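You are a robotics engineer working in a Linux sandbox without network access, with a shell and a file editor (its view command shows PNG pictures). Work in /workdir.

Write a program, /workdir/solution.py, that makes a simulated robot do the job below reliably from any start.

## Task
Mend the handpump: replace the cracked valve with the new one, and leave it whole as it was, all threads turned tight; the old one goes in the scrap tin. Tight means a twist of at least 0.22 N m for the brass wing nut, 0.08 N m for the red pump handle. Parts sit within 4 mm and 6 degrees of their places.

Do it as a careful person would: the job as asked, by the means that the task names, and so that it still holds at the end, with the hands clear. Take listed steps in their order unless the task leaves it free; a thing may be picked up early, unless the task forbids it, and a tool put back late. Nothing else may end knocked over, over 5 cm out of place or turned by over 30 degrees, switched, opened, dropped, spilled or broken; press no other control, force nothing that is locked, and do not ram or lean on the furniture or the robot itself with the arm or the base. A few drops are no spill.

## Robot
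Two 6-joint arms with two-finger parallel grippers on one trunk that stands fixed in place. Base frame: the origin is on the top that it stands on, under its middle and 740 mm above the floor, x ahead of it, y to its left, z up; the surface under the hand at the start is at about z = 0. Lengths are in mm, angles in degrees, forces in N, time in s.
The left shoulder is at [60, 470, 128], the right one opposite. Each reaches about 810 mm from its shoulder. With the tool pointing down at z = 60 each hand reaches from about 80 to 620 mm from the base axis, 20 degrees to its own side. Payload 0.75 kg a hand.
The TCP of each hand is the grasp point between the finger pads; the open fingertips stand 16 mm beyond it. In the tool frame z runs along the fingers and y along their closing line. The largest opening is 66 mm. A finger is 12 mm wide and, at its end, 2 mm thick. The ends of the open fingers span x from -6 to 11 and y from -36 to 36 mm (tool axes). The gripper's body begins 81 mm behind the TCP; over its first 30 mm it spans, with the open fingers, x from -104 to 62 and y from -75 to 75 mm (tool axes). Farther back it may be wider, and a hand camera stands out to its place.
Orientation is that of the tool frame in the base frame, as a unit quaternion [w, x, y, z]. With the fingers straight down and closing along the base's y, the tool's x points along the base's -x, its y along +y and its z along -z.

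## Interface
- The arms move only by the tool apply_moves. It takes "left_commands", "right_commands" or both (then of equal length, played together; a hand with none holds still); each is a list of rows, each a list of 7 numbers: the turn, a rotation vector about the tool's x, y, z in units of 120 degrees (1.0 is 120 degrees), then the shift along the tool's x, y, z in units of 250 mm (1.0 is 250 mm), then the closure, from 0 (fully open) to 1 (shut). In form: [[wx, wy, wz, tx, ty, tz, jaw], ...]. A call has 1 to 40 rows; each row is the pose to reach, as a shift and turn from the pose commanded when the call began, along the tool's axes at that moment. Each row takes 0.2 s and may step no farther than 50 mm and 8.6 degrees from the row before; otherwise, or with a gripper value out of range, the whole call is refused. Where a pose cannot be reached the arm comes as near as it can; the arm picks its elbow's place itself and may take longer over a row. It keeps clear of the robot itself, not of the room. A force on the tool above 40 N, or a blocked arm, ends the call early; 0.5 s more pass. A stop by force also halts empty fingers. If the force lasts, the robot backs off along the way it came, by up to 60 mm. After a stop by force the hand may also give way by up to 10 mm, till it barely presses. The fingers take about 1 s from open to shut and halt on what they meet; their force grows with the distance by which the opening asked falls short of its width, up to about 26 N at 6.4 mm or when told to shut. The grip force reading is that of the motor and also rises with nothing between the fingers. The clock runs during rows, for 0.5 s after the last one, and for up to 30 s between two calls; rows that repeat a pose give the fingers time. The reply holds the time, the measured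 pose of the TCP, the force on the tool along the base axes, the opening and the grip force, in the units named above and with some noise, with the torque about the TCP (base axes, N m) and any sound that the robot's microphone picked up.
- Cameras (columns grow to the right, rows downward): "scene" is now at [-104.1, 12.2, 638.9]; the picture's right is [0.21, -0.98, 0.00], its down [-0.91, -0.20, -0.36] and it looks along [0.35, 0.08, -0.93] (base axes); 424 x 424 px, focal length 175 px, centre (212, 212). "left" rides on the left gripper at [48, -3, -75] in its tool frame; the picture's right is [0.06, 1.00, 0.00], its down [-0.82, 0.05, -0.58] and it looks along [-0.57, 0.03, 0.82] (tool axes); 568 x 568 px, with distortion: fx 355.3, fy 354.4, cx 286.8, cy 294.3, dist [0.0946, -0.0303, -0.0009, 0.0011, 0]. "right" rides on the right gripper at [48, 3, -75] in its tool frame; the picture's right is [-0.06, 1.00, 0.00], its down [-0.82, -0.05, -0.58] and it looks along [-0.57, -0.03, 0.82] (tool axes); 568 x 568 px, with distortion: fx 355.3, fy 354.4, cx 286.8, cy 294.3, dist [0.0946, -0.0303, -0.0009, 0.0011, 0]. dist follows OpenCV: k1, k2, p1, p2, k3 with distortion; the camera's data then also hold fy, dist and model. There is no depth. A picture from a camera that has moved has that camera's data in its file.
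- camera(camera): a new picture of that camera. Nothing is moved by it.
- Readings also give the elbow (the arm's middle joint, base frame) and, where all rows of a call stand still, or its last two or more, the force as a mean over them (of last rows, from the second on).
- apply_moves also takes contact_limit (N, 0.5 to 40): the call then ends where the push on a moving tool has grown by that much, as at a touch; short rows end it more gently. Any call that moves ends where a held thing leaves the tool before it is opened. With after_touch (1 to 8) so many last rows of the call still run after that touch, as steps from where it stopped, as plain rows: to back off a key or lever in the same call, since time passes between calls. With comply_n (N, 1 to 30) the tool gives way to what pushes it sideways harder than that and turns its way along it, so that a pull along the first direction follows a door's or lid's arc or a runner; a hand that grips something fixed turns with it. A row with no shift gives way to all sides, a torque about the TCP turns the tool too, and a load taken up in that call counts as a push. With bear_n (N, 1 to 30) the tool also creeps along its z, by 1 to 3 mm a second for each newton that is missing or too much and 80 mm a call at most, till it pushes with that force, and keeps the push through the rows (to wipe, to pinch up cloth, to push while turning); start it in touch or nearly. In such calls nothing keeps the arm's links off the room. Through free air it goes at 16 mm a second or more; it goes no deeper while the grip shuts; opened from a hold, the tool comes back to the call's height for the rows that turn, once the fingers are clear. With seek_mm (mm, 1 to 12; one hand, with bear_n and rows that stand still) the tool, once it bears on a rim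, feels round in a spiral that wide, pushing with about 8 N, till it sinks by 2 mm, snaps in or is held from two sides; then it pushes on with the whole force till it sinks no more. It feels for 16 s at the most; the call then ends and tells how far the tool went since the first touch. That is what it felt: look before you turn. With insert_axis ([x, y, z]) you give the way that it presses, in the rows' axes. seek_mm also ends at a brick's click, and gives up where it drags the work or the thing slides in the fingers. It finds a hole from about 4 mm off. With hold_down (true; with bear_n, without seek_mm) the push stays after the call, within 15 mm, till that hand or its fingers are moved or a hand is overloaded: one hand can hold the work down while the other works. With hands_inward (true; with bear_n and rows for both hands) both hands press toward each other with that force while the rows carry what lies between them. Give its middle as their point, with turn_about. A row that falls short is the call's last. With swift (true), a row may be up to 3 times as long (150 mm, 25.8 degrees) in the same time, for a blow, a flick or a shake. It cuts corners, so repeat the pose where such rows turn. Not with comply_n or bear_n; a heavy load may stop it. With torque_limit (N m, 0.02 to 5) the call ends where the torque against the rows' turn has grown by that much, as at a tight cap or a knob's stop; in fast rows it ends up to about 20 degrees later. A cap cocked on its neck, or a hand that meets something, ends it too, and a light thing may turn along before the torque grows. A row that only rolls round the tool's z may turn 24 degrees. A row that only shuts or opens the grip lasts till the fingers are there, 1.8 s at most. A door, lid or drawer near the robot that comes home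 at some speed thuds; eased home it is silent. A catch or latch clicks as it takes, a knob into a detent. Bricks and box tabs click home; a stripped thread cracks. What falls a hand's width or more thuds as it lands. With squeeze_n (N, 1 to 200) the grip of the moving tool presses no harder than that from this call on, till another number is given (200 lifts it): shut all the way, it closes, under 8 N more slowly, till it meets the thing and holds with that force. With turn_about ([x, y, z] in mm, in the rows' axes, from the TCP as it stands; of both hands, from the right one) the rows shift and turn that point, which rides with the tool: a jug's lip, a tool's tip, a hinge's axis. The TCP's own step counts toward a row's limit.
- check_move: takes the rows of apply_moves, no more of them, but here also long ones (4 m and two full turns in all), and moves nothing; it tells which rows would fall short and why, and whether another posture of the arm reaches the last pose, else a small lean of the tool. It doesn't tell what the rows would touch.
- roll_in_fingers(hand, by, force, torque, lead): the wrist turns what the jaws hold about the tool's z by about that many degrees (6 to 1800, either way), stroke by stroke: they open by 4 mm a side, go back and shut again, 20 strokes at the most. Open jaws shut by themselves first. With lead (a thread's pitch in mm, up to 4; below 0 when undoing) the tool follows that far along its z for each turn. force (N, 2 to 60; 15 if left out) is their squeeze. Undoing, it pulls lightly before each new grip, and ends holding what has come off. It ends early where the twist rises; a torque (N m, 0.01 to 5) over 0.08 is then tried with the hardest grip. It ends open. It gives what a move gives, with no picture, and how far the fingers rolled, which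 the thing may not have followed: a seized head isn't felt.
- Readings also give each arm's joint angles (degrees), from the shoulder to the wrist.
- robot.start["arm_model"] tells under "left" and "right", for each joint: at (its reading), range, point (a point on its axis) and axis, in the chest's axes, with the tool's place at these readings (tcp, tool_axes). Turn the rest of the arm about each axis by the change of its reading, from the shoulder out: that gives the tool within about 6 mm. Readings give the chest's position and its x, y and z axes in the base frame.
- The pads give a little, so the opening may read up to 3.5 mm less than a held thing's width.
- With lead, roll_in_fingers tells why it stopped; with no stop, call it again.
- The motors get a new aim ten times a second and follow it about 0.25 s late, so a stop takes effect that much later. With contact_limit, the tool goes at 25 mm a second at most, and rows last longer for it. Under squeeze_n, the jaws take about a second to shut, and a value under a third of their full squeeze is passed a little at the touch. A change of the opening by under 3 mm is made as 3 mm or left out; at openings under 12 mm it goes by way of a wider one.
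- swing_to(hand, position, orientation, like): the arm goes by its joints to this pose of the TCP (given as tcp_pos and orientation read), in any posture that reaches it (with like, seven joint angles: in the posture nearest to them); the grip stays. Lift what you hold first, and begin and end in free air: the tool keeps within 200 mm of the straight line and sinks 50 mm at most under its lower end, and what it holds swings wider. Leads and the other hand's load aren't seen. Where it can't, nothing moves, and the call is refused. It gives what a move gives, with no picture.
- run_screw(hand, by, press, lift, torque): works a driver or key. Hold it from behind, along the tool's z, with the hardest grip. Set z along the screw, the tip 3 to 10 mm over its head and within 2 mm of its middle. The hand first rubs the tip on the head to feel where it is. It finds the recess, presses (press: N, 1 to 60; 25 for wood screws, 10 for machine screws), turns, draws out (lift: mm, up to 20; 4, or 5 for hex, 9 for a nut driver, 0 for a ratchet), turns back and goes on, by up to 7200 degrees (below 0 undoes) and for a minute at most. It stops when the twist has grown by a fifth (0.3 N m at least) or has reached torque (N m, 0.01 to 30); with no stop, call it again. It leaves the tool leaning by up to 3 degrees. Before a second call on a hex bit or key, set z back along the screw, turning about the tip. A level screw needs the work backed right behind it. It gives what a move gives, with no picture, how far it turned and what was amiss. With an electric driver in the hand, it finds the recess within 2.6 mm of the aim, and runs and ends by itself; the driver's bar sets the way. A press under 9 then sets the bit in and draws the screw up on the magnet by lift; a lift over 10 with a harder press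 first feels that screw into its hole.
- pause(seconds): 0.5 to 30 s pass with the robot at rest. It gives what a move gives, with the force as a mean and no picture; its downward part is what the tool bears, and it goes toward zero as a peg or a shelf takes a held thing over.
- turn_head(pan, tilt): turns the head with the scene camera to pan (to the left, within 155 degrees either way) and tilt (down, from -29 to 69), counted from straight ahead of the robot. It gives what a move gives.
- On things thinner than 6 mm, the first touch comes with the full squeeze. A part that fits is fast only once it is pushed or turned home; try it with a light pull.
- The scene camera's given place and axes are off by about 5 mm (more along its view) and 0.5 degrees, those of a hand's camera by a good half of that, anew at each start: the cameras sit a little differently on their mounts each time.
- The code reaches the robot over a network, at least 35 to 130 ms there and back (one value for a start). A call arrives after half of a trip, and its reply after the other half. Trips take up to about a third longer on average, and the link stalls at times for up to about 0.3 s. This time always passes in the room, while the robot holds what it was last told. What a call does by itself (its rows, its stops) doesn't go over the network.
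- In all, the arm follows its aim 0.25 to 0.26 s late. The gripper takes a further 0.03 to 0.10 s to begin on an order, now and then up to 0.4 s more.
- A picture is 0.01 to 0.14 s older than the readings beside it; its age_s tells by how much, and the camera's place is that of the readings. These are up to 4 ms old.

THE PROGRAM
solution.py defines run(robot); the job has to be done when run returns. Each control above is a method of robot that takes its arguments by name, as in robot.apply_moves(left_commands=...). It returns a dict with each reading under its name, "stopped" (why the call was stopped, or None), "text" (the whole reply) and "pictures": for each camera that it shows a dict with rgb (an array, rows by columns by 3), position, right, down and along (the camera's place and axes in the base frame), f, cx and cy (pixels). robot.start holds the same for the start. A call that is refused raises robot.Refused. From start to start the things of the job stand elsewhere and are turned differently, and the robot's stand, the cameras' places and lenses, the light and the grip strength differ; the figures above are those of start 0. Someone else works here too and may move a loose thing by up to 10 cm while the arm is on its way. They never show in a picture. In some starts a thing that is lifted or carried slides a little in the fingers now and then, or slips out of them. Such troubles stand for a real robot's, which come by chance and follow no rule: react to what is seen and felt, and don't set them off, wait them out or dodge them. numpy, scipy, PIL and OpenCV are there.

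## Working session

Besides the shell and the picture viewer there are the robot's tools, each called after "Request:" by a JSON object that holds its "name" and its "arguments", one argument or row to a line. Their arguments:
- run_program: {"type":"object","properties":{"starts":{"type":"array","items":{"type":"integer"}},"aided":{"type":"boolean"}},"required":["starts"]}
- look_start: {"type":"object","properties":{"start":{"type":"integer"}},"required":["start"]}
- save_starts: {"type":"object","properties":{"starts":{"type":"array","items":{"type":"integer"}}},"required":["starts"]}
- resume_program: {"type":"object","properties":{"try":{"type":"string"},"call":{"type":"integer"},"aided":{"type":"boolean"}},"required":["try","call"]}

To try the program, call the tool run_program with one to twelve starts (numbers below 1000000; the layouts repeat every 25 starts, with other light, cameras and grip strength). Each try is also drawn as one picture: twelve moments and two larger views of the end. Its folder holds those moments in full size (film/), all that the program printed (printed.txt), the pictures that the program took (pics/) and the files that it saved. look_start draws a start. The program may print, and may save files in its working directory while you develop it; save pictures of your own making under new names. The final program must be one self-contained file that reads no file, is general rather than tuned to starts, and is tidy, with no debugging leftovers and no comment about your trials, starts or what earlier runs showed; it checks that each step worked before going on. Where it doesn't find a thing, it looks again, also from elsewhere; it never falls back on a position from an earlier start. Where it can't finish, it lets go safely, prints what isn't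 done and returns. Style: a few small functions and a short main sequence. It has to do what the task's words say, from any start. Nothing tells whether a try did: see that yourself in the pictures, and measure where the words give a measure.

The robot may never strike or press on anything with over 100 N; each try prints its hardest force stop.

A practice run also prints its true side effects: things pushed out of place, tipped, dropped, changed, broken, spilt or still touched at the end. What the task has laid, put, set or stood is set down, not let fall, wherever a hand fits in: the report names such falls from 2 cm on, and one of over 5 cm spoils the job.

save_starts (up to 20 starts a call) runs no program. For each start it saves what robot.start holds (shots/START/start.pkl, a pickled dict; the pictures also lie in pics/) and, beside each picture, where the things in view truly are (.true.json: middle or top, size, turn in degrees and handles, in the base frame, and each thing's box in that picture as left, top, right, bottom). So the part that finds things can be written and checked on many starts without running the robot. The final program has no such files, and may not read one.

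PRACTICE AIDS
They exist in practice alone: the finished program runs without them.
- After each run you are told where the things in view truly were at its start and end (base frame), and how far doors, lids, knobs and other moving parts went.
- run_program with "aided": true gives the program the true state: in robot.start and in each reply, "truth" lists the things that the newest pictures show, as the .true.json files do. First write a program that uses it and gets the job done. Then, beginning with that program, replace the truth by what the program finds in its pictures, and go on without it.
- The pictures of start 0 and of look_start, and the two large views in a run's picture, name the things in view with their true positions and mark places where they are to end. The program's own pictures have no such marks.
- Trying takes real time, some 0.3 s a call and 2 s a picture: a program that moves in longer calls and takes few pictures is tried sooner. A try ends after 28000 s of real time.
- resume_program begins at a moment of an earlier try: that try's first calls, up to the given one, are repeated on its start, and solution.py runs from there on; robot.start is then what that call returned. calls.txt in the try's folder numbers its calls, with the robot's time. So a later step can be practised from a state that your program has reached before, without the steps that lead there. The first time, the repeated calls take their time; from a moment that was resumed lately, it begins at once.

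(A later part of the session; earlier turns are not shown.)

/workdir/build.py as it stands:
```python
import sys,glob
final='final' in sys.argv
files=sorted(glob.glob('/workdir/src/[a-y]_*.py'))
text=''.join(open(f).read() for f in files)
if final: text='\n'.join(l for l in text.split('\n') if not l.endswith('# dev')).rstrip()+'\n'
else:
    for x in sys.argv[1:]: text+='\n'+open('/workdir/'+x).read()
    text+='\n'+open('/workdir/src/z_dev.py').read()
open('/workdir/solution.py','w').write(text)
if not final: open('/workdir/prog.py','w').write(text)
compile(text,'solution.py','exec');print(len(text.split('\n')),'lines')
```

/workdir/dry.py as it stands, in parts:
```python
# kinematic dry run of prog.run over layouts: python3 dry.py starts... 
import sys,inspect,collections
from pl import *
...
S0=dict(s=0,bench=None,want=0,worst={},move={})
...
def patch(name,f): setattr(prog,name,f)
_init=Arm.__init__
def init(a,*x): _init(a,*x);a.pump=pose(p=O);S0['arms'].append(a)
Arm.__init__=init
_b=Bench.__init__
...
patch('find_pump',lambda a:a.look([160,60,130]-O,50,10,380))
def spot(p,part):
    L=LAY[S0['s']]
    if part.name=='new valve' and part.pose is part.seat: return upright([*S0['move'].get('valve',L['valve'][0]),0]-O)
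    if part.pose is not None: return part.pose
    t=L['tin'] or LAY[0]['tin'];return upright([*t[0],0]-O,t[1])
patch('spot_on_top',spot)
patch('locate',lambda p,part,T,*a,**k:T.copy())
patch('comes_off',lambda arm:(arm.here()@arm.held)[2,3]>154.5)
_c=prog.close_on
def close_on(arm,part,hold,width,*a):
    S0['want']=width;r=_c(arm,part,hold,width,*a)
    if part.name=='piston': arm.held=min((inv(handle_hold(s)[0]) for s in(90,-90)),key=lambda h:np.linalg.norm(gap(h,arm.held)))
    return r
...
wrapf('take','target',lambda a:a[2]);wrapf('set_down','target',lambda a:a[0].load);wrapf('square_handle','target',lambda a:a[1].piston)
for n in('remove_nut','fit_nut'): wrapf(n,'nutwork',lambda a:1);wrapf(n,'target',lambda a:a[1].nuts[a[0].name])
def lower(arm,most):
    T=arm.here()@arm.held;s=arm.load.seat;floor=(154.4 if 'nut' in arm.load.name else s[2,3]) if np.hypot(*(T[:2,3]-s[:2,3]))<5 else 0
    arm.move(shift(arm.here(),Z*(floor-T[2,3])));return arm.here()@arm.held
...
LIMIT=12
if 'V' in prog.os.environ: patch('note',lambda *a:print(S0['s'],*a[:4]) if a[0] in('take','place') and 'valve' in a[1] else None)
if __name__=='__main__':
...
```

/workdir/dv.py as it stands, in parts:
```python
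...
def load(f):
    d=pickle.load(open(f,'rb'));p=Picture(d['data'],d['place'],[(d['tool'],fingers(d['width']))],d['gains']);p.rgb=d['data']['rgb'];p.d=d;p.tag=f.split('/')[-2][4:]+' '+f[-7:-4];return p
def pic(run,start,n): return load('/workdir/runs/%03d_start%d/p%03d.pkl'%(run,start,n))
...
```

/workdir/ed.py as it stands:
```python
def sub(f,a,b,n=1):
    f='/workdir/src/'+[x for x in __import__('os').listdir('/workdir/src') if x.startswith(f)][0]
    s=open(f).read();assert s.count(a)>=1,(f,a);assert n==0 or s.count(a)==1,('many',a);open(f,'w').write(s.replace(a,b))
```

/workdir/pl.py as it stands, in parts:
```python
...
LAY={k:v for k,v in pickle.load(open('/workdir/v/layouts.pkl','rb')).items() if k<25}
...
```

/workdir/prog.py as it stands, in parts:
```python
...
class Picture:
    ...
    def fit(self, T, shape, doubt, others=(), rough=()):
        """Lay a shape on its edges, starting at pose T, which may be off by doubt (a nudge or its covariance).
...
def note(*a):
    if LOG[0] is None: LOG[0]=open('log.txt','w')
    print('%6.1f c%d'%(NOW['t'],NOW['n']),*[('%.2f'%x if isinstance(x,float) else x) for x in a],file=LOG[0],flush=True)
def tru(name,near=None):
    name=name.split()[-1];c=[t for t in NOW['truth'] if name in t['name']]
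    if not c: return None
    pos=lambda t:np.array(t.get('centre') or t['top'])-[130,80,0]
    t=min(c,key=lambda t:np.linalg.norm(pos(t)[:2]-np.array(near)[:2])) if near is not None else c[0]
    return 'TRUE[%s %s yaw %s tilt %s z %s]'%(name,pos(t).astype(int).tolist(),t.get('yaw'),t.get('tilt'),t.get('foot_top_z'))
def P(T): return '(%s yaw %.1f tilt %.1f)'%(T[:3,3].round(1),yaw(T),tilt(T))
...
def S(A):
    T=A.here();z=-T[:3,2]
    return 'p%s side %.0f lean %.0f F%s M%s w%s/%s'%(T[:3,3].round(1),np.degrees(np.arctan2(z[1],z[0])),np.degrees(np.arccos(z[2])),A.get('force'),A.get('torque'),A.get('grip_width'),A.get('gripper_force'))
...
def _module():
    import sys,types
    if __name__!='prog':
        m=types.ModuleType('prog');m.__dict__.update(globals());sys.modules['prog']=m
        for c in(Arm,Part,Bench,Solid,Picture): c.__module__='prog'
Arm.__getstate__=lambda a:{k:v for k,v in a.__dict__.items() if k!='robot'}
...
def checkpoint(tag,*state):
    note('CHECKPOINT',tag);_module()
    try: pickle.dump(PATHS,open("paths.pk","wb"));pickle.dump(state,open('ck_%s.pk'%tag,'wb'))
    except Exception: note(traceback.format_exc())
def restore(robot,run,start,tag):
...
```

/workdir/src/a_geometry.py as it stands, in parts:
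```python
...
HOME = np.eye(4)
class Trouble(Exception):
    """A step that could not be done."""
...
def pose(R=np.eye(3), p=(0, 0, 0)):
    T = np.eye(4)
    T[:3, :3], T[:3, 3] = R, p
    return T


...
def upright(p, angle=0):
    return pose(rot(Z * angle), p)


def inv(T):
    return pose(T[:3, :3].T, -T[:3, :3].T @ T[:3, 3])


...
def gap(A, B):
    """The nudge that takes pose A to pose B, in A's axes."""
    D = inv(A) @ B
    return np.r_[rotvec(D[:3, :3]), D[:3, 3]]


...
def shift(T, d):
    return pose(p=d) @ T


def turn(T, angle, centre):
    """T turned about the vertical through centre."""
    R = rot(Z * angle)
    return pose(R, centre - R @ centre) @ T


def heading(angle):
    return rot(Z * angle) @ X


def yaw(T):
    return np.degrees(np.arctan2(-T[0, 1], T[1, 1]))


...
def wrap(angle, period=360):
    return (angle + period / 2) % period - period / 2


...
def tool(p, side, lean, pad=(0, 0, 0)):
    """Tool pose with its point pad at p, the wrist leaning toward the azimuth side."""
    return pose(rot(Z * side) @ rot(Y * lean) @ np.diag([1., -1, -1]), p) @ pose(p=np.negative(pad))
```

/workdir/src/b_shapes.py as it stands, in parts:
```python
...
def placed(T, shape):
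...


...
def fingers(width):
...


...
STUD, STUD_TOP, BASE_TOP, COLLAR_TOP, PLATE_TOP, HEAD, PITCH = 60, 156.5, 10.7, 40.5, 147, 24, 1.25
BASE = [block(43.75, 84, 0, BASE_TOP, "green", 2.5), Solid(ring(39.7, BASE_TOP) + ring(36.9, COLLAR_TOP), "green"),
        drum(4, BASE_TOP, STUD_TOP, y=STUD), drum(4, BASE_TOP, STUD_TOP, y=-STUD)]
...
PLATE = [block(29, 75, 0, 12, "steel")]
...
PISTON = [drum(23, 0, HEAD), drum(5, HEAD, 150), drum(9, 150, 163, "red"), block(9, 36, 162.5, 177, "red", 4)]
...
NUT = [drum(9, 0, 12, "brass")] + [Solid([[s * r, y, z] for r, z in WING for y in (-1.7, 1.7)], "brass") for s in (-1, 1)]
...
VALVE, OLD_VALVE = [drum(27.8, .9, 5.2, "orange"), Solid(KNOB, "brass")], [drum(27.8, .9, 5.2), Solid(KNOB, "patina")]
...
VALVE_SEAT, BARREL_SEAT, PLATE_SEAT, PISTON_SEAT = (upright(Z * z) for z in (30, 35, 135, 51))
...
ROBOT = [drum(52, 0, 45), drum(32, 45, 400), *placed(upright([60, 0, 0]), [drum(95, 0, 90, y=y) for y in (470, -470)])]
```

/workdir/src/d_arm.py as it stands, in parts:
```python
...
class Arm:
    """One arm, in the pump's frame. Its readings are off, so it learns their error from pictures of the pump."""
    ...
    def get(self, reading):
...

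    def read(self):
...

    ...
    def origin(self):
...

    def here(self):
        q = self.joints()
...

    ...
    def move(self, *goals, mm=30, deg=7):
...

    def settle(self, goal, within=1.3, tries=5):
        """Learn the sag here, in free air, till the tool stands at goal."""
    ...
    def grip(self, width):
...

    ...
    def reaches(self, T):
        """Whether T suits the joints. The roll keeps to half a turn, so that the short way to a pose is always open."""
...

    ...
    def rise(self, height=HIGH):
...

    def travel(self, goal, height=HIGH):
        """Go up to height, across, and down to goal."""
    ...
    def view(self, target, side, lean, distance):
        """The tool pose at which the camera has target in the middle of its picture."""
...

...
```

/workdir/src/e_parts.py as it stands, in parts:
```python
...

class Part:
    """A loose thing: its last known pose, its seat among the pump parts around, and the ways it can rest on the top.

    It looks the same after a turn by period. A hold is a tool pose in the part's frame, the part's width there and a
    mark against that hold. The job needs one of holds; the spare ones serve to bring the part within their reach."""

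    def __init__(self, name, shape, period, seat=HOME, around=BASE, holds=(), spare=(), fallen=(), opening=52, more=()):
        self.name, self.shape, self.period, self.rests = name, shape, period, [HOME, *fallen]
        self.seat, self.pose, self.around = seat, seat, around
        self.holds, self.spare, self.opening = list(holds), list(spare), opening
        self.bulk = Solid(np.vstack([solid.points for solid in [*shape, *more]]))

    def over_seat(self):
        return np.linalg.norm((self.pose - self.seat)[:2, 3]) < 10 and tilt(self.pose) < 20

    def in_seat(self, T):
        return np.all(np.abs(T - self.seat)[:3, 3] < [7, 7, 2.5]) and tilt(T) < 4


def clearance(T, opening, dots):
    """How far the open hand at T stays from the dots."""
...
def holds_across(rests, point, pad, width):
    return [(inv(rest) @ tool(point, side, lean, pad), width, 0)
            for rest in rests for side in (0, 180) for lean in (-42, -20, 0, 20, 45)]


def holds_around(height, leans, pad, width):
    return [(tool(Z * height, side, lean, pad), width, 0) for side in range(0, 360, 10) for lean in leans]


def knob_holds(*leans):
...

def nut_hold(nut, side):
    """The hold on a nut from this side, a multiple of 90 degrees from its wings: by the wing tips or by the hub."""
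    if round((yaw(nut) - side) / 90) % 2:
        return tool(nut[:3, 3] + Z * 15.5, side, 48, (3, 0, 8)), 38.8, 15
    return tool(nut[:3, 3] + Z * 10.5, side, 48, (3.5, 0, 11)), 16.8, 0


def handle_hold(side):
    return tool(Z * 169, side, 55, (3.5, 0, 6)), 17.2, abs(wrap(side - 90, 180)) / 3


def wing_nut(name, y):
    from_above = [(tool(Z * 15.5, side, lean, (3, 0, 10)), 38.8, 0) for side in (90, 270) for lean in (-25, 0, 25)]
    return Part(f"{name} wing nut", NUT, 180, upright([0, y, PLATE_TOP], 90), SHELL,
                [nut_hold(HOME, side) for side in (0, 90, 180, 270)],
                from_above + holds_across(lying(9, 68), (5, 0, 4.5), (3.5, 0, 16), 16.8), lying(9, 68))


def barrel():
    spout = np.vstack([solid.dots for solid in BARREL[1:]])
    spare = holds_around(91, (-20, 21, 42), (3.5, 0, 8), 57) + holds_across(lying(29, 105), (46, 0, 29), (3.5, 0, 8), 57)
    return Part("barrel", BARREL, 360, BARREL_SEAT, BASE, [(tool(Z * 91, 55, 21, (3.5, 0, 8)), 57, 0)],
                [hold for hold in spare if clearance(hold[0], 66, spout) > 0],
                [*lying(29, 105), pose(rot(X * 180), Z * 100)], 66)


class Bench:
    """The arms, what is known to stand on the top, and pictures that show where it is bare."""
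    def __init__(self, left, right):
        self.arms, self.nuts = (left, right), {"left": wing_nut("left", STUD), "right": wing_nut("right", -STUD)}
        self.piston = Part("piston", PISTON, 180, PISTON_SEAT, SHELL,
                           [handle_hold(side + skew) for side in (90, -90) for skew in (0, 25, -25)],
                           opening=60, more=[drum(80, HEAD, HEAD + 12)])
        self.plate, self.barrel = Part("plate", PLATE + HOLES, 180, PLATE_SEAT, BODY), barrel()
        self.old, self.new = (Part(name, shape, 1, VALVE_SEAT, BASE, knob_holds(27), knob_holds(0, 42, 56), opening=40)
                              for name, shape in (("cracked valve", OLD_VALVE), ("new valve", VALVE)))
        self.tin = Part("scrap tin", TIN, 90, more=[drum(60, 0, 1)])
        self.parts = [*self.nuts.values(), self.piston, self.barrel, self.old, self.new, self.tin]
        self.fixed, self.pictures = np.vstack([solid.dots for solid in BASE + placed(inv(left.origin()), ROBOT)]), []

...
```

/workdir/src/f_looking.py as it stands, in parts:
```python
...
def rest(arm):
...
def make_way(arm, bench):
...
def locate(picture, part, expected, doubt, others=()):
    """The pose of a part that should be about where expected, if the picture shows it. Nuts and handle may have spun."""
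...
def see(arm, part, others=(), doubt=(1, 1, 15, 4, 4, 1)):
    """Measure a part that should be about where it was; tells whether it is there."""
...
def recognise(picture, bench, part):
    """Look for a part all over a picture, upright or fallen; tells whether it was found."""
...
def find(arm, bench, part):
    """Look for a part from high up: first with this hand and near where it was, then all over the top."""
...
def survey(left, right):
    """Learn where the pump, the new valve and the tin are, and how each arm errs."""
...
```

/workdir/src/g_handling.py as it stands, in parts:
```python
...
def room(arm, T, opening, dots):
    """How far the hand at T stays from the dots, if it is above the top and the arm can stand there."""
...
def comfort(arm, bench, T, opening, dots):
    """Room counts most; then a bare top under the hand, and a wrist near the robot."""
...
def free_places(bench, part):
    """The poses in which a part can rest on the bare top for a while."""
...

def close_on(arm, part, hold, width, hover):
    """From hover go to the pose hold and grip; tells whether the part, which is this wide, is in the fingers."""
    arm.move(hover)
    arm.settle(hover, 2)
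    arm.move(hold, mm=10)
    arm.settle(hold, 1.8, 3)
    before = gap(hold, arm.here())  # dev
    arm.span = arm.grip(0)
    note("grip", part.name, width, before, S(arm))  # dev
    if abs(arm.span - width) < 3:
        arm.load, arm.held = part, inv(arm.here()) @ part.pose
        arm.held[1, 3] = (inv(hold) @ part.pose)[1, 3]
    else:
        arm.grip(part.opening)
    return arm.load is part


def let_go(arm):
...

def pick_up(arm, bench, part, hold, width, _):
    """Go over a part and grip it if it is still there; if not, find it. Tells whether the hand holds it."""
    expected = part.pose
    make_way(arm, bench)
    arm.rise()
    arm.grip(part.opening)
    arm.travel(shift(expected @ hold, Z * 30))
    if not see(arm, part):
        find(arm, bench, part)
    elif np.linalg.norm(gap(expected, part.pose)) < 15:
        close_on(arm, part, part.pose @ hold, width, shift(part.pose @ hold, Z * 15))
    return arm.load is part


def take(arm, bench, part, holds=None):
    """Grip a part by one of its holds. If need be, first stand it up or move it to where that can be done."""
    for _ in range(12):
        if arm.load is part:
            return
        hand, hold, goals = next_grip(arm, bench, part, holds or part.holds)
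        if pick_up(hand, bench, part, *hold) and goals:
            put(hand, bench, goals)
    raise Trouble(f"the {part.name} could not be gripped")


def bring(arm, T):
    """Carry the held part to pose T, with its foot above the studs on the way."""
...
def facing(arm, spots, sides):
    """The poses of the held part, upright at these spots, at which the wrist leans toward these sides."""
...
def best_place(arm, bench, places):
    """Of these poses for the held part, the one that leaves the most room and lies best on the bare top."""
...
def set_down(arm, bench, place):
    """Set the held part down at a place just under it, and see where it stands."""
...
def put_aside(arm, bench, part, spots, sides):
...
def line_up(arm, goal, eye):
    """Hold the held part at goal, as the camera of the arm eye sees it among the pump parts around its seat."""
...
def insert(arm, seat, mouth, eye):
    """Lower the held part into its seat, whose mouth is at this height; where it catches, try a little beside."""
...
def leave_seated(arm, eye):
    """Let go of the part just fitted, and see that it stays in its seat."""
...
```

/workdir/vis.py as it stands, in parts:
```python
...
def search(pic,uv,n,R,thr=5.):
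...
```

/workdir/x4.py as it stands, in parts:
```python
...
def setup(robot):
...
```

```bash
cd /workdir && cat > t_z2.py <<'E'
from dv import *
import re,sys
for run,s,cks in [(30,x,('0',)) for x in (0,2,9,10,13,21,3,5)]+[(30,2,('11',))]:
    L=open(f'runs/0{run}_start{s}/log.txt').read().split('\n');ck=None;res=[];c=None
    rows=[]
    for l in L:
        if 'CHECKPOINT' in l: ck=l.split()[-1]
        if ' PIC ' in l: n=int(l.split()[3])
        m=re.search(r'see left wing nut \S+ \[.*?\] \(\[(.*?)\] yaw (\S+).*TRUE\[nut \[0, 60, \d+\] yaw (\S+) tilt \S+ z \[(\S+),',l)
        if m and ck in cks: rows.append((n,[float(v) for v in m[1].split()],float(m[2]),float(m[3]),float(m[4])))
    for n,p3,y,ty,tz in rows:
        k=np.arange(-3,8);zs=147+1.25*(k+(ty+90)%360/360);z=zs[np.argmin(abs(zs-tz))]
        if not 146.5<z<149: continue
        p=pic(run,s,n);T=upright(p3,y)
        Pl,sh,_=p.fit(PLATE_SEAT,PLATE,(1,1,1,2,2,1),[(T,NUT),(HOME,BASE[2:]+placed(PISTON_SEAT,PISTON[1:2]))])
        side=np.degrees(np.arctan2(*-p.d['tool'][1::-1,2]))
        res.append('%3.0f:%+.1f/%+.1f'%(side,T[2,3]-z,(inv(Pl)@T)[2,3]+135-z))
    print(s,cks[0],' '.join(res))
E
python3 t_z2.py
```

```text
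0 0  49:+0.0/+0.6   2:+0.5/+1.2   2:+0.4/+1.1   6:+0.6/+0.9   7:+0.7/+1.1   2:+0.2/+1.2   2:-0.5/+0.3   7:-0.5/+0.2
2 0  49:+0.3/+0.6   2:+0.6/+1.2   3:+0.7/+1.3   6:+0.8/+1.3  11:+0.4/+1.0   2:+0.7/+1.5   2:+0.5/+1.3   5:+0.5/+1.2
9 0  49:+0.3/+0.4   2:-0.1/+0.9   3:-0.0/+0.9   7:+0.2/+0.8   4:+0.1/+0.8   7:-0.2/+0.8   4:-0.4/+0.4   7:-0.4/+0.6
10 0  48:+0.5/+0.5   2:+0.6/+1.4   2:+0.5/+1.3   5:+0.6/+1.4   3:+0.6/+1.2  10:-0.2/+1.0   4:-0.4/+0.9   8:+0.5/+1.4
13 0  49:+1.0/+0.9   2:+0.5/+1.2   2:+0.5/+1.3   7:+0.7/+1.6   2:+0.1/+0.6   8:+0.8/+1.6   5:+0.7/+1.3   5:-0.2/+0.8
21 0  49:+0.2/+0.6   3:+0.1/+0.9   2:+0.2/+0.9   6:+0.1/+1.0   4:+0.1/+1.0   6:+0.3/+1.0   3:+0.1/+1.0   7:-0.1/+0.8
3 0  49:+0.6/+0.5   2:+0.4/+1.0   2:+0.5/+1.1   6:+0.4/+0.9   8:+0.4/+1.0   2:+0.2/+1.0   3:+0.4/+1.0   6:-0.1/+0.5
5 0  48:+0.1/+0.3   2:+0.0/+1.1   3:-0.3/+1.0   5:-0.2/+0.9   5:-0.5/+0.8   5:-0.5/+0.8   5:-0.4/+0.8   4:-0.5/+0.7
2 11  92:+0.2/+0.2  94:+0.2/+0.3  91:+0.1/+0.3  91:+0.1/+0.1  91:+0.1/+0.2  91:+0.2/+0.1  93:+0.3/+0.2  92:+0.2/+0.6
```

```bash
cd /workdir && cat > src/h_nuts.py <<'E'

# ---------------------------------------------------------------- the wing nuts

SIDES = {"left": (2, 95), "right": (-80, 9)}  # between which each hand can turn the nut on its side
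TIGHT = .48  # N m as read, which includes the wrist's own friction
UP, DOWN = 1, -1


def back(T, by):
    return T @ pose(p=-Z * by)


def see_nut(arm, nut):
    """Measure a nut on its stud and the gap between it and the plate; tells whether it is there."""
    picture, stud = arm.picture(), nut.seat[:2, 3]
    T = locate(picture, nut, upright([*stud, nut.pose[2, 3]], yaw(nut.pose)), (.5, .5, 15, 1, 1, 3))
    if T is None or np.linalg.norm(T[:2, 3] - stud) > 5:
        return False
    plate = picture.fit(PLATE_SEAT, PLATE, (1, 1, 1, 2, 2, 1), [(T, NUT), (HOME, BASE), (PISTON_SEAT, PISTON[1:2])])[0]
    nut.pose, nut.gap = upright([*stud, T[2, 3]], yaw(T)), (inv(plate) @ T)[2, 3] - 12
    note("gap", nut.gap)  # dev
    return True


def on_stud(arm, bench, nut):
    """Go and see whether a nut that should be on its stud is there; if not, find it."""
    if not nut.over_seat():
        return False
    make_way(arm, bench)
    arm.rise()
    arm.grip(nut.opening)
    arm.travel(back(tool(nut.seat[:3, 3] + Z * 25, np.mean(SIDES[arm.name]), 48), 42))
    if see_nut(arm, nut):
        return True
    find(arm, bench, nut)
    if nut.over_seat():
        raise Trouble(f"the {nut.name} cannot be made out on its stud")
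    return False


def best_side(arm, nut, way):
    """The side from which a nut can be turned farthest. The fingers may stand a little askew, least on the wing tips."""
    first = SIDES[arm.name][way == DOWN]
    askew = 5 if nut_hold(nut.pose, first)[1] > 30 else 12
    return first + way * max((way * (yaw(nut.pose) - first) + askew) % 90 - askew, 0)


def face_nut(arm, nut, way):
    """Bring the open hand before a nut, ready to turn it this way; gives the angle by which it can."""
    for _ in range(5):
        side = best_side(arm, nut, way)
        arm.move(back(arm.here(), 10), back(nut_hold(nut.pose, side)[0], 10), deg=8)
        if see_nut(arm, nut) and abs(best_side(arm, nut, way) - side) < 6:
            return SIDES[arm.name][way == UP] - best_side(arm, nut, way)
    raise Trouble(f"the {nut.name} is not to be seen on its stud")


def turn_nut(arm, angle, step, press=0, **options):
    start, stud = arm.here(), arm.load.seat[:3, 3]
    angles = np.linspace(0, angle, int(abs(angle) / step) + 2)[1:]
    return arm.follow([shift(turn(start, a, stud), Z * (PITCH * a / 360 - press)) for a in angles], **options)


def comes_off(arm):
    """Pull lightly on the gripped part."""
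    start = arm.here()
    for up in (8, 16):
        arm.move(shift(start, Z * up), mm=4)
        note("pull", up, arm.here()[2, 3] - start[2, 3], S(arm), tru("nut", start[:3, 3]))  # dev
        if arm.here()[2, 3] - start[2, 3] < (up - 5) / 2:
            arm.move(shift(start, -Z), mm=4)
            return False
    return True


def comes_tight(arm, angle):
    """Turn the gripped nut down by angle, and from where it resists in small steps; tells whether it is tight."""
    end = yaw(arm.here()) + angle
    if turn_nut(arm, angle, 8 if arm.load.gap > 1.2 else 2, torque_limit=.15):
        start = arm.here()
        for more in np.arange(0, wrap(end - yaw(start)) - 6, -1.5):
            arm.follow([turn(start, more, arm.load.seat[:3, 3])])
            note("  tighten", more, yaw(arm.here()) - yaw(start), S(arm), tru("nut", start[:3, 3]))  # dev
            if arm.get("torque")[2] > TIGHT:
                arm.move(arm.here())
                return True
    return False


def stroke(arm, nut, way, angle):
    """Grip the nut before the hand and turn it. Tells whether it came tight, or came off and stays in the hand."""
    hold, width, _ = nut_hold(nut.pose, SIDES[arm.name][way == UP] - angle)
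    if not close_on(arm, nut, hold, width, back(hold, 10)):
        return False
    done = False
    with suppress(Slipped):
        if way == DOWN:
            done = comes_tight(arm, angle)
        else:
            turn_nut(arm, angle, 8)
            if nut.pose[2, 3] > STUD_TOP - 4 and comes_off(arm):
                return True
    note("turned", S(arm))  # dev
    let_go(arm)
    return done


def unscrew(arm, nut):
    """Undo a nut; the hand ends holding it, clear of the handle."""
    for _ in range(60):
        if stroke(arm, nut, UP, face_nut(arm, nut, UP)):
            return arm.move(back(turn(arm.here(), -45, nut.seat[:3, 3]), 20), mm=8)
    raise Trouble(f"the {nut.name} does not come off")


def start_nut(arm, bench, nut):
    """Set a nut on its stud and turn it till the thread holds it."""
    first, last = SIDES[arm.name]
    take(arm, bench, nut)
    goal = shift(facing(arm, [nut.seat[:2, 3]], [last - 3])[0], Z * (STUD_TOP + 3))
    bring(arm, shift(turn(goal, -45, goal[:3, 3]), Z * 10 + 15 * heading(np.mean(SIDES[arm.name]))))
    arm.move(shift(goal, Z * 5) @ inv(arm.held), mm=8)
    for _ in range(5):
        line_up(arm, goal, arm)
        stands = lower(arm, STUD_TOP - 5)
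        note("on stud", P(stands), tru("nut", stands[:3, 3]))  # dev
        if stands[2, 3] < STUD_TOP - 1:
            turn_nut(arm, first - last + 3, 4, press=4)
            if not comes_off(arm):
                return let_go(arm)
        arm.move(shift(arm.here(), Z * 5), shift(goal, Z * 5) @ inv(arm.held), mm=8)
    raise Trouble(f"the {nut.name} does not take the thread")


def screw_down(arm, nut, gap=-np.inf):
    """Turn a nut till it is tight or only this gap is left. Tells whether it got there, or stuck between two grips."""
    short = 0
    for _ in range(60):
        angle = face_nut(arm, nut, DOWN)
        short = short + 1 if angle > -30 else 0
        there = nut.gap < gap and angle < -60 or stroke(arm, nut, DOWN, angle) and nut.gap < 2
        if there or short == 4:
            arm.move(back(arm.here(), 10), back(tool(nut.pose[:3, 3] + Z * 22, np.mean(SIDES[arm.name]), 48), 22))
            return there
    raise Trouble(f"the {nut.name} does not go down its stud")

E
cat > src/i_job.py <<'E'

# ---------------------------------------------------------------- the job

# Where things are put aside, and the sides that the wrist may lean toward there.
NUT_PLACES = {"left": ([(0, 135), (40, 135), (-30, 150), (0, 200), (-50, 190), (-70, 150), (-40, 240)], range(0, 101, 10)),
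              "right": ([(300, -250), (320, -150), (330, -470)], (-70, -90))}
PISTON_PLACES = [(270, -380), (330, -320)], (-65,)
BARREL_PLACES = [(45, -150), (60, -170), (100, -160)], (0, 10, 20, 40)
BETWEEN_HANDS = [(195, -158), (215, -130)], (135, 145)


def remove_nut(arm, bench):
    nut = bench.nuts[arm.name]
    if on_stud(arm, bench, nut):
        unscrew(arm, nut)
    put_aside(arm, bench, nut, *NUT_PLACES[arm.name])


def scrap(arm, bench):
    """Set the cracked valve down in the tin."""
    valve, tin = bench.old, bench.tin
    for _ in range(5):
        if not arm.load and np.all(np.abs((inv(tin.pose) @ valve.pose)[:3, 3]) < [35, 35, 25]):
            return
        take(arm, bench, valve, knob_holds(42))
        expected = tin.pose[:3, 3]
        place = best_place(arm, bench, facing(arm, [(*expected[:2], 4)], range(-90, 41, 10)))
        bring(arm, shift(place, Z * 70))
        if not see(arm, tin, [(arm.here() @ arm.held, VALVE)]):
            find(arm, bench, tin)
        elif np.linalg.norm(tin.pose[:3, 3] - expected) < 15:
            set_down(arm, bench, place)
    raise Trouble("the cracked valve does not get into the tin")


def fit_valve(arm, bench):
    take(arm, bench, bench.new)
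    seat = facing(arm, [VALVE_SEAT[:3, 3]], [0])[0]
    bring(arm, shift(seat, Z * 25))
    insert(arm, seat, COLLAR_TOP, arm)
    leave_seated(arm, arm)


def fit_barrel(arm, bench, eye):
    take(arm, bench, bench.barrel)
    bring(arm, shift(BARREL_SEAT, Z * 20))
    eye.travel(eye.view(Z * 45, -60, 25, 230))
    insert(arm, BARREL_SEAT, COLLAR_TOP, eye)
    leave_seated(arm, eye)


def fit_piston(arm, bench, eye):
    """Lower the piston into the barrel. The plate rides on its head till it lies on the barrel, over the studs."""
    take(arm, bench, bench.piston)
    hover = facing(arm, [Z * (STUD_TOP + 12)], [-65])[0]
    bring(arm, hover)
    eye.travel(eye.view(Z * 165, 70, 15, 250))
    piston, held = arm.load, arm.held
    arm.load, arm.held = bench.plate, held @ upright(Z * HEAD, -yaw(hover))
    try:
        insert(arm, PLATE_SEAT, STUD_TOP + 3, eye)
    finally:
        arm.load, arm.held = piston, held
    lower(arm, PISTON_SEAT[2, 3])
    leave_seated(arm, eye)


def square_handle(arm, bench):
    """The handle swivels freely: fingers that shut on it turn it back over the studs."""
    piston, (hold, width, _) = bench.piston, handle_hold(90)
    arm.rise()
    arm.grip(piston.opening)
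    for _ in range(4):
        arm.travel(shift(PISTON_SEAT @ hold, Z * 30))
        if see(arm, piston) and abs(wrap(yaw(piston.pose), 180)) < 2.5:
            return
        piston.pose = PISTON_SEAT
        if close_on(arm, piston, PISTON_SEAT @ hold, width, shift(PISTON_SEAT @ hold, Z * 15)):
            let_go(arm)
    raise Trouble("the handle does not stay straight")


def fit_nut(arm, bench):
    """Stop just short of the plate: a nut that is tightened alone tips it."""
    nut = bench.nuts[arm.name]
    if not on_stud(arm, bench, nut):
        start_nut(arm, bench, nut)
    screw_down(arm, nut, .75)


def tighten(arm, bench, other):
    """Where the nut meets the plate at an angle at which no grip bites, rock the plate a little with both nuts."""
    nut = bench.nuts[arm.name]
    if not on_stud(arm, bench, nut):
        raise Trouble(f"the {nut.name} has left its stud")
    if not screw_down(arm, nut):
        for hand, way in ((arm, UP), (other, DOWN)):
            its_nut = bench.nuts[hand.name]
            if on_stud(hand, bench, its_nut):
                stroke(hand, its_nut, way, face_nut(hand, its_nut, way))
        raise Trouble(f"the {nut.name} does not come tight")


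def plan(left, right, bench):
    """The steps of the job: what each is called, its function, its arm and the function's other arguments."""
    return [("take off the left wing nut", remove_nut, left),
            ("take off the right wing nut", remove_nut, right),
            ("turn the handle straight", square_handle, left),
            ("lift out the piston and the plate", put_aside, right, bench.piston, *PISTON_PLACES),
            ("lift off the barrel", put_aside, left, bench.barrel, *BARREL_PLACES),
            ("take out the cracked valve", put_aside, left, bench.old, *BETWEEN_HANDS),
            ("put the cracked valve in the tin", scrap, right),
            ("fit the new valve", fit_valve, left),
            ("fit the barrel", fit_barrel, left, right),
            ("fit the piston and the plate", fit_piston, right, left),
            ("turn the handle clear of the studs", square_handle, left),
            ("screw on the left wing nut", fit_nut, left),
            ("screw on the right wing nut", fit_nut, right),
            ("tighten the right wing nut", tighten, right, left),
            ("tighten the left wing nut", tighten, left, right),
            ("leave the handle as it was", square_handle, left)]


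def empty_hands(bench):
    """After a trouble: find what has slipped, leave what is fast, and set down what is loose."""
    for arm in bench.arms:
        part = arm.load
        if part:
            make_way(arm, bench)
            if arm.has_lost():
                let_go(arm)
                find(arm, bench, part)
            elif comes_off(arm):
                put(arm, bench, free_places(bench, part))
            else:
                let_go(arm)


def persist(bench, step, arm, *arguments):
    """Do a step; after a trouble, take it up again from how things stand."""
    for tries_left in range(5, -1, -1):
        try:
            empty_hands(bench)
            make_way(arm, bench)
            return step(arm, bench, *arguments)
        except Trouble as trouble:
            note("TROUBLE", trouble, S(arm))  # dev
            if not tries_left:
                raise


def run(robot):
    arms, bench, to_do = (Arm(robot, "left"), Arm(robot, "right")), None, [("mend the pump",)]
    try:
        bench = survey(*arms)
        to_do = plan(*arms, bench)
        while to_do:
            checkpoint(str(16 - len(to_do)), *arms, bench)  # dev
            persist(bench, *to_do[0][1:])
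            to_do.pop(0)
    except (Trouble, robot.Refused) as trouble:
        print(f"Stopped: {trouble}. Not done: {', '.join(step[0] for step in to_do)}.")
        note("GAVE UP", traceback.format_exc())  # dev
        with suppress(Trouble, robot.Refused):
            bench and empty_hands(bench)
    for arm in sorted(arms, key=lambda arm: -arm.here()[2, 3]):
        with suppress(Trouble, robot.Refused):
            rest(arm)
E
python3 - <<'E'
import sys;sys.path.insert(0,'/workdir')
from ed import sub
sub('a','from functools import lru_cache','from contextlib import suppress\nfrom functools import lru_cache')
sub('d','''        if self.load and self.get("grip_width") < self.span - 4:
''','''        if self.has_lost():
''')
sub('d','''    def follow(self''','''    def has_lost(self):
        return self.load and self.get("grip_width") < self.span - 4

    def follow(self''')
sub('e','self.seat, self.pose, self.around = seat, seat, around','self.seat, self.pose, self.around, self.gap = seat, seat, around, 0')
sub('z',"bench=Bench(inv(left.origin()))","bench=Bench(left,right)")
E
cat > x5.py <<'E'
import os
START=int(os.getcwd().split('start')[1].split('_')[0]) if 'start' in os.getcwd() else 0
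E
python3 - <<'E'
s=open('/workdir/dry.py').read()
a=s.index('def spot(p,part):');b=s.index("patch('locate'")
s=s[:a]+'''def spot(p,bench,part):
    L=LAY[S0['s']]
    if part.name=='new valve' and part.pose is part.seat: part.pose=upright([*S0['move'].get('valve',L['valve'][0]),0]-O)
    if part.name=='scrap tin' and part.pose is part.seat: t=L['tin'] or LAY[0]['tin'];part.pose=upright([*t[0],0]-O,t[1])
    return True
patch('recognise',spot)
def see_nut(arm,nut):
    nut.pose=upright([*nut.seat[:2,3],nut.pose[2,3]],yaw(nut.pose));nut.gap=nut.pose[2,3]-147;return True
patch('see_nut',see_nut)
'''+s[b:]
s=s.replace("for n in('remove_nut','fit_nut')","for n in('remove_nut','fit_nut','tighten')")
s=s.replace("def init(a,*x): _init(a,*x);a.pump=pose(p=O);S0['arms'].append(a)","def init(a,*x): _init(a,*x);a.pump=pose(p=O);S0['arms'].append(a)\nRb.Refused=ZeroDivisionError")
s=s.replace("""print(S0['s'],*a[:4]) if a[0] in('take','place') and 'valve' in a[1] else None)""","""print(S0['s'],*[('%.0f'%x if isinstance(x,float) else x) for x in a]) if a[0] in('take','place','TROUBLE') and re.search(prog.os.environ['V'],str(a[1])) else None)""").replace("import sys,inspect","import re,sys,inspect")
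open('/workdir/dry.py','w').write(s)
E
python3 build.py x5.py && time V='left wing|new valve|the ' python3 dry.py 0 13 2>&1 | cut -c1-170
```

```text
1375 lines
0 place left wing nut 21 ([ 40. 135.   0.] yaw 100.0 tilt 0.0) p[ 39.  140.7  20.5] side 100 lean 48
0 take new valve left 21 0 p[-64.1 172.6  25.4] side 60 lean 27
0 take left wing nut left 21 0 p[ 39.  140.8  20.5] side 100 lean 48
0 rows 3520
13 place left wing nut 21 ([ 40. 135.   0.] yaw 100.0 tilt 0.0) p[ 39.  140.7  20.5] side 100 lean 48
13 take new valve left -10 60 p[-91.4  32.1  24.5] side 40 lean 42
13 place new valve 20 ([ 20. 210.   0.] yaw -0.0 tilt 0.0) p[ 23.6 213.1  24.5] side 40 lean 42
13 take new valve left 20 0 p[ 21.4 211.2  25.4] side 40 lean 27
13 take left wing nut left 21 0 p[ 39.  140.8  20.5] side 100 lean 48
13 rows 3620
l look_out/travel/fol  | limit 7 s0 [-2, 179, 262] [75, -23, 107, -4, 100, -45]
l close_on/close_on/fol left wing nut | piston 7 s0 [4, 60, 177] 
l unscrew/face_nut/fol left wing nut | piston 11 s0 [11, 61, 184] 
l stroke/turn_nut/fol left wing nut | piston 12 s0 [4, 61, 177] 
r close_on/close_on/fol right wing nut | limit 11 s0 [1, -64, 177] [74, 3, 109, 41, 29, -56]
r stroke/turn_nut/fol right wing nut | piston -1 s0 [4, -59, 178] 
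r unscrew/face_nut/fol right wing nut | piston 2 s0 [11, -58, 184] 
r close_on/close_on/fol right wing nut | piston -1 s13 [4, -59, 173] 
r remove_nut/unscrew/fol right wing nut | piston 3 s0 [6, -61, 179] 
l close_on/close_on/fol barrel | studs 9 s0 [0, 0, 135] 
l pick_up/travel/fol cracked valve | studs 7 s0 [2, 0, 85] 
l close_on/close_on/fol cracked valve | studs 7 s0 [2, 0, 70] 
l close_on/close_on/fol cracked valve | base -3 s0 [2, 0, 55] 
l travel/rise/fol cracked valve | base 6 s0 [2, 0, 64] 
l travel/rise/fol cracked valve | studs 12 s0 [2, 0, 73] 
r scrap/set_down/fol cracked valve | scrap tin -0 s0 [-105, -224, 40] 
r set_down/lower/fol cracked valve | scrap tin 0 s13 [-90, -297, 25] 
l bring/travel/fol new valve | studs 12 s0 [2, 0, 80] 
l insert/line_up/fol new valve | studs 12 s0 [2, 0, 77] 
l insert/line_up/fol new valve | base 10 s13 [2, 0, 69] 
l insert/lower/fol new valve | base -3 s13 [2, 0, 55] 
l pick_up/rise/fol barrel | studs 7 s0 [2, 0, 85] 
l insert/lower/fol barrel | studs 9 s13 [0, 0, 135] 
l travel/rise/fol  | barrel 4 s0 [0, 0, 149] 
l start_nut/turn_nut/fol left wing nut | piston 10 s13 [6, 60, 171] 
l comes_tight/turn_nut/fol left wing nut | piston 7 s13 [4, 60, 173] 
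l screw_down/face_nut/fol left wing nut | piston 11 s13 [11, 60, 180] 
r fit_nut/start_nut/fol right wing nut | piston -3 s0 [4, -60, 188] 
r start_nut/line_up/fol right wing nut | piston -2 s13 [4, -60, 183] 
r start_nut/lower/fol right wing nut | piston 0 s13 [4, -60, 177] 
r start_nut/turn_nut/fol right wing nut | piston 4 s13 [4, -60, 173] 
r start_nut/turn_nut/fol right wing nut | limit 11 s13 [1, -64, 173] [74, 3, 110, 42, 29, -57]
r screw_down/face_nut/fol right wing nut | piston 3 s0 [11, -58, 180] 
r comes_tight/turn_nut/fol right wing nut | piston 5 s13 [4, -60, 173] 
r comes_tight/turn_nut/fol right wing nut | limit 11 s13 [1, -64, 173] [74, 3, 110, 42, 29, -57]
r fit_nut/screw_down/fol right wing nut | piston 11 s13 [20, -57, 181] 
r on_stud/rise/fol right wing nut | piston 12 s13 [13, -69, 236] 
r travel/rise/fol  | piston 12 s13 [13, -69, 236] 
l pick_up/travel/fol new valve | studs -1 s13 [-91, 32, 55] 
l close_on/close_on/fol new valve | studs -2 s13 [-91, 32, 25] 
l travel/rise/fol new valve | studs -2 s13 [-91, 32, 42] 
real	0m46.721s
user	1m18.108s
sys	0m0.318s
```

```bash
cd /workdir && python3 - <<'E'
import sys;sys.path.insert(0,'/workdir')
from ed import sub
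sub('h','(-80, 9)','(-80, 8)');sub('h','[last - 3]','[last - 4]');sub('h','first - last + 3','first - last + 4')
E
python3 build.py x5.py; python3 - <<'E'
from pl import *
L,R,b=restore(None,30,13,'7')
print(P(b.new.pose))
dots=b.dots(b.new)
for lean in (-42,-35,-27,27,35,42,49,56):
    print(lean,[(s,round(room(L,T,40,dots)),round(comfort(L,b,T,40,dots))) for s in range(-180,180,10) for T in [tool(b.new.pose[:3,3]+Z*14,s,lean,(3.5,0,11))] if room(L,T,40,dots)>-12])
print(sorted((int(v['valve'][0][0]),int(v['valve'][0][1]),k) for k,v in LAY.items()))
E
```

```text
1375 lines
([-95.4  29.7   0. ] yaw 1.2 tilt 0.0)
-42 []
-35 []
-27 []
27 []
35 []
42 [(0, -4, -8)]
49 [(-10, -9, -99), (0, -10, -99), (40, -6, -9)]
56 [(0, -12, -99), (40, -11, -99)]
[(0, 225, 2), (7, 181, 23), (7, 229, 5), (16, 310, 9), (35, 109, 13), (39, 303, 3), (47, 222, 19), (65, 251, 0), (72, 197, 16), (85, 270, 17), (102, 193, 10), (102, 314, 22), (105, 259, 21), (119, 271, 24), (123, 239, 14), (142, 261, 20), (155, 259, 6), (161, 218, 8), (161, 278, 7), (163, 338, 11), (205, 338, 15), (217, 246, 12), (234, 86, 4), (237, 150, 1), (339, 75, 18)]
```

```bash
cd /workdir && python3 - <<'E'
from pl import *
L,R,b=restore(None,30,13,'7')
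groups={'base':np.vstack([s.dots for s in BASE[:2]]),'stud':np.vstack([s.dots for s in BASE[2:]]),'mast':np.vstack([s.dots for s in placed(inv(L.origin()),ROBOT)])}
for lean in (36,39,42,45,48):
    out=[]
    for s in range(-30,70,5):
        T=tool(b.new.pose[:3,3]+Z*14,s,lean,(3.5,0,11))
        if L.reaches(T):
            d={k:clearance(T,40,v) for k,v in groups.items()};k=min(d,key=d.get)
            if d[k]>-12: out.append('%d:%s%.0f'%(s,k[0],d[k]))
    print(lean,' '.join(out))
E
./lg 30 13 "see new|grip new|STOP" 200 7 8 | head -4
```

```text
36 
39 
42 0:s-4 35:s-4
45 -10:s-5 -5:b-4 0:b-6 35:s-4 40:s-2
48 -10:s-9 -5:s-6 0:b-9 35:s-4 40:s-6 45:s-9
1000.1 c742 see new valve 0.95 [0.23 0.32 -0.61 -1.36 0.32 0.66] ([-96.7 30. 0.7] yaw 0.6 t0.4) T[valve [-95, 29, 11] yaw 136.0 t0 z [0.0, 21.0]]
1004.0 c746 grip new valve 20.50 [-0.23 -0.29 -0.13 1.11 0.24 -0.21] p[-90.9 29. 24.5] side 2 lean 42 F[-1.4, 2.3, 1.2] M[-0.03, -0.03, -0.01] w20.7/30.0
1004.0 c747 see new valve 0.92 [0.21 0.39 -1.47 0.18 -0.07 -0.96] ([-96.5 28.7 -0.3] yaw 0.2 t0.4) T[valve [-95, 27, 11] yaw 136.0 t0 z [0.0, 21.0]]
1004.0 c748 see new valve 0.90 [-0.02 -0.01 -0.83 0.02 -0.02 0.01] ([-96.5 28.6 -0.3] yaw 0.3 t0.4) T[valve [-95, 27, 11] yaw 136.0 t0 z [0.0, 21.0]]
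```

```bash
cd /workdir && python3 - <<'E'
import sys;sys.path.insert(0,'/workdir')
from ed import sub
sub('a','from functools import lru_cache','from dataclasses import dataclass\nfrom functools import lru_cache')
sub('e','''class Part:
    """A loose thing: its last known pose, its seat among the pump parts around, and the ways it can rest on the top.

    It looks the same after a turn by period. A hold is a tool pose in the part's frame, the part's width there and a
    mark against that hold. The job needs one of holds; the spare ones serve to bring the part within their reach."""
''','''@dataclass
class Hold:
    """A tool pose in a part's frame, the part's width there, and a mark against choosing it."""
    pose: np.ndarray
    width: float
    mark: float = 0


class Part:
    """A loose thing: its last known pose, its seat among the pump parts around, and the ways it can rest on the top.

    It looks the same after a turn by period. The job needs one of its holds; spare ones serve to bring it in reach."""
''')
sub('e','[(inv(rest) @ tool(point, side, lean, pad), width, 0)','[Hold(inv(rest) @ tool(point, side, lean, pad), width)')
sub('e','[(tool(Z * height, side, lean, pad), width, 0) for','[Hold(tool(Z * height, side, lean, pad), width) for')
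sub('e','return tool(nut[:3, 3] + Z * 15.5, side, 48, (3, 0, 8)), 38.8, 15','return Hold(tool(nut[:3, 3] + Z * 15.5, side, 48, (3, 0, 8)), 38.8, 15)')
sub('e','return tool(nut[:3, 3] + Z * 10.5, side, 48, (3.5, 0, 11)), 16.8, 0','return Hold(tool(nut[:3, 3] + Z * 10.5, side, 48, (3.5, 0, 11)), 16.8)')
sub('e','return tool(Z * 169, side, 55, (3.5, 0, 6)), 17.2, abs(wrap(side - 90, 180)) / 3','return Hold(tool(Z * 169, side, 55, (3.5, 0, 6)), 17.2, abs(wrap(side - 90, 180)) / 3)')
sub('e','[(tool(Z * 15.5, side, lean, (3, 0, 10)), 38.8, 0) for','[Hold(tool(Z * 15.5, side, lean, (3, 0, 10)), 38.8) for')
sub('e','[(tool(Z * 91, 55, 21, (3.5, 0, 8)), 57, 0)]','[Hold(tool(Z * 91, 55, 21, (3.5, 0, 8)), 57)]')
sub('e','clearance(hold[0], 66','clearance(hold.pose, 66')
sub('e','knob_holds(0, 42, 56)','knob_holds(0, 42, 47, 56)')
sub('g','hold[0]','hold.pose',0);sub('g','hold[2]','hold.mark')
sub('g','''def close_on(arm, part, hold, width, hover):
    """From hover go to the pose hold and grip; tells whether the part, which is this wide, is in the fingers."""
    arm.move(hover)
    arm.settle(hover, 2)
    arm.move(hold, mm=10)
    arm.settle(hold, 1.8, 3)
    before = gap(hold, arm.here())  # dev
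    arm.span = arm.grip(0)
    note("grip", part.name, width, before, S(arm))  # dev
    if abs(arm.span - width) < 3:
        arm.load, arm.held = part, inv(arm.here()) @ part.pose
        arm.held[1, 3] = (inv(hold) @ part.pose)[1, 3]
''','''def close_on(arm, part, hold, way_in):
    """Go to a hold on a part by this last shift, and grip; tells whether the part is in the fingers."""
    goal = part.pose @ hold.pose
    arm.move(shift(goal, -way_in))
    arm.settle(shift(goal, -way_in), 2)
    arm.move(goal, mm=10)
    arm.settle(goal, 1.8, 3)
    before = gap(goal, arm.here())  # dev
    arm.span = arm.grip(0)
    note("grip", part.name, hold.width, before, S(arm))  # dev
    if abs(arm.span - hold.width) < 3:
        arm.load, arm.held = part, inv(arm.here()) @ part.pose
        arm.held[1, 3] = inv(hold.pose)[1, 3]
''')
sub('g','''def pick_up(arm, bench, part, hold, width, _):''','''def pick_up(arm, bench, part, hold):''')
sub('g','''    arm.travel(shift(expected @ hold, Z * 30))
    if not see(arm, part):
        find(arm, bench, part)
    elif np.linalg.norm(gap(expected, part.pose)) < 15:
        close_on(arm, part, part.pose @ hold, width, shift(part.pose @ hold, Z * 15))
''','''    hold.mark += 2  # so that another is tried if this one keeps failing
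    arm.travel(shift(expected @ hold.pose, Z * 30))
    if not see(arm, part):
        find(arm, bench, part)
    elif np.linalg.norm(gap(expected, part.pose)) < 15 and close_on(arm, part, hold, -Z * 15):
        hold.mark -= 2
''')
sub('g','part, *hold) and goals','part, hold) and goals')
sub('e','''def nut_hold(nut, side):
    """The hold on a nut from this side, a multiple of 90 degrees from its wings: by the wing tips or by the hub."""
    if round((yaw(nut) - side) / 90) % 2:
        return Hold(tool(nut[:3, 3] + Z * 15.5,''','''def nut_hold(side):
    """The hold on a nut from this side, near a multiple of 90 degrees from its wings: by the wing tips or by the hub."""
    if round(side / 90) % 2:
        return Hold(tool(Z * 15.5,''')
sub('e','Hold(tool(nut[:3, 3] + Z * 10.5,','Hold(tool(Z * 10.5,');sub('e','nut_hold(HOME, side)','nut_hold(side)')
sub('h','nut_hold(nut.pose, first)[1] > 30','nut_hold(first - yaw(nut.pose)).width > 30')
sub('h','back(nut_hold(nut.pose, side)[0], 10)','back(nut.pose @ nut_hold(side - yaw(nut.pose)).pose, 10)')
sub('h','''    hold, width, _ = nut_hold(nut.pose, SIDES[arm.name][way == UP] - angle)
    if not close_on(arm, nut, hold, width, back(hold, 10)):''','''    hold = nut_hold(SIDES[arm.name][way == UP] - angle - yaw(nut.pose))
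    if not close_on(arm, nut, hold, 10 * (nut.pose @ hold.pose)[:3, 2]):''')
sub('i','piston, (hold, width, _) = bench.piston, handle_hold(90)','piston, hold = bench.piston, handle_hold(90)')
sub('i','arm.travel(shift(PISTON_SEAT @ hold, Z * 30))','arm.travel(shift(PISTON_SEAT @ hold.pose, Z * 30))')
sub('i','close_on(arm, piston, PISTON_SEAT @ hold, width, shift(PISTON_SEAT @ hold, Z * 15))','close_on(arm, piston, hold, -Z * 15)')
sub('z','for c in(Arm,Part,Bench,Solid,Picture)','for c in(Arm,Part,Bench,Solid,Picture,Hold)')
s=open('/workdir/dry.py').read()
s=s.replace("def close_on(arm,part,hold,width,*a):\n    S0['want']=width;r=_c(arm,part,hold,width,*a)","def close_on(arm,part,hold,*a):\n    S0['want']=hold.width;r=_c(arm,part,hold,*a)").replace("handle_hold(s)[0]","handle_hold(s).pose")
open('/workdir/dry.py','w').write(s)
E
python3 build.py x5.py
cat > t_find.py <<'E'
from dv import *
import sys,re,time
def test(run,s,ck,name,pics,setup=None):
    L,R,b=restore(None,run,s,ck);part=[p for p in b.parts if name in p.name][0]
    if setup: setup(b)
    for n in pics:
        p=pic(run,s,n);out=[];prog.note=lambda *a:out.append('%.2f c%.2f s%.2f %s'%a[2:6]) if a[2]>.55 else None
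        t=time.time();old=part.pose;r=recognise(p,b,part);print(s,n,r,'%.1fs'%(time.time()-t),' | '.join(out)[:330]);part.pose=old
def pics_after(run,s,pat,k):
    L=open('runs/%03d_start%d/log.txt'%(run,s)).read().split('\n');i=[j for j,l in enumerate(L) if re.search(pat,l)][0]
    return [int(l.split()[3]) for l in L[i:] if ' PIC ' in l][:k]
if __name__=='__main__':
    print([l[-70:] for l in open('runs/030_start5/log.txt') if 'spot left' in l][-1])
    test(30,5,'0','left wing',pics_after(30,5,'TROUBLE.*slipped',9))
    test(30,10,'8','barrel',pics_after(30,10,'see barrel 0.05',2))
E
python3 t_find.py
```

```text
1385 lines
8.2 tilt 0.0) TRUE[nut [-72, 268, 9] yaw 28.0 tilt 90 z [-7.0, 24.0]]

5 52 True 0.6s 0.86 c0.99 s1.00 ([-66.6 257.4   8.7] yaw 118.5 tilt 89.8)
5 53 True 0.9s 0.64 c0.64 s1.00 ([-75.5 262.2   0. ] yaw 30.3 tilt 0.0) | 0.76 c0.84 s1.00 ([-69.4 257.4   9. ] yaw 113.1 tilt 89.9) | 0.57 c0.59 s1.00 ([-62.1 260.4   8.9] yaw 131.1 tilt 89.9)
5 54 False 0.5s 
5 55 False 0.2s 0.57 c0.94 s0.76 ([-114.4  143.8    0. ] yaw 40.6 tilt 0.1)
5 56 False 0.5s 0.69 c0.94 s1.00 ([-66.3 258.2   9.1] yaw 118.6 tilt 89.8)
5 57 False 0.2s 
5 58 False 0.0s 
5 59 True 0.6s 0.78 c1.00 s1.00 ([-66.7 257.7   8.5] yaw 117.7 tilt 90.2)
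5 60 True 0.9s 0.57 c0.63 s1.00 ([-71.2 262.8  -0. ] yaw 43.4 tilt 0.0) | 0.84 c0.86 s1.00 ([-66.5 257.8   9. ] yaw 117.8 tilt 89.9)
10 129 True 2.4s 0.64 c0.67 s1.00 ([ 5.5 11.3  1.4] yaw 72.6 tilt 1.3) | 0.59 c0.85 s1.00 ([  94.  -227.    -0.8] yaw -63.1 tilt 0.2) | 0.66 c0.70 s1.00 ([  7.2  12.9 101.5] yaw -82.1 tilt 178.9) | 0.90 c0.99 s1.00 ([  94.  -226.6   99.3] yaw -73.4 tilt 179.9)
10 130 True 2.1s 0.78 c0.86 s1.00 ([  94.8 -227.3   -0.6] yaw -29.3 tilt 0.3) | 0.91 c0.86 s1.00 ([  94.5 -226.6   99.4] yaw -103.1 tilt 179.6)
```

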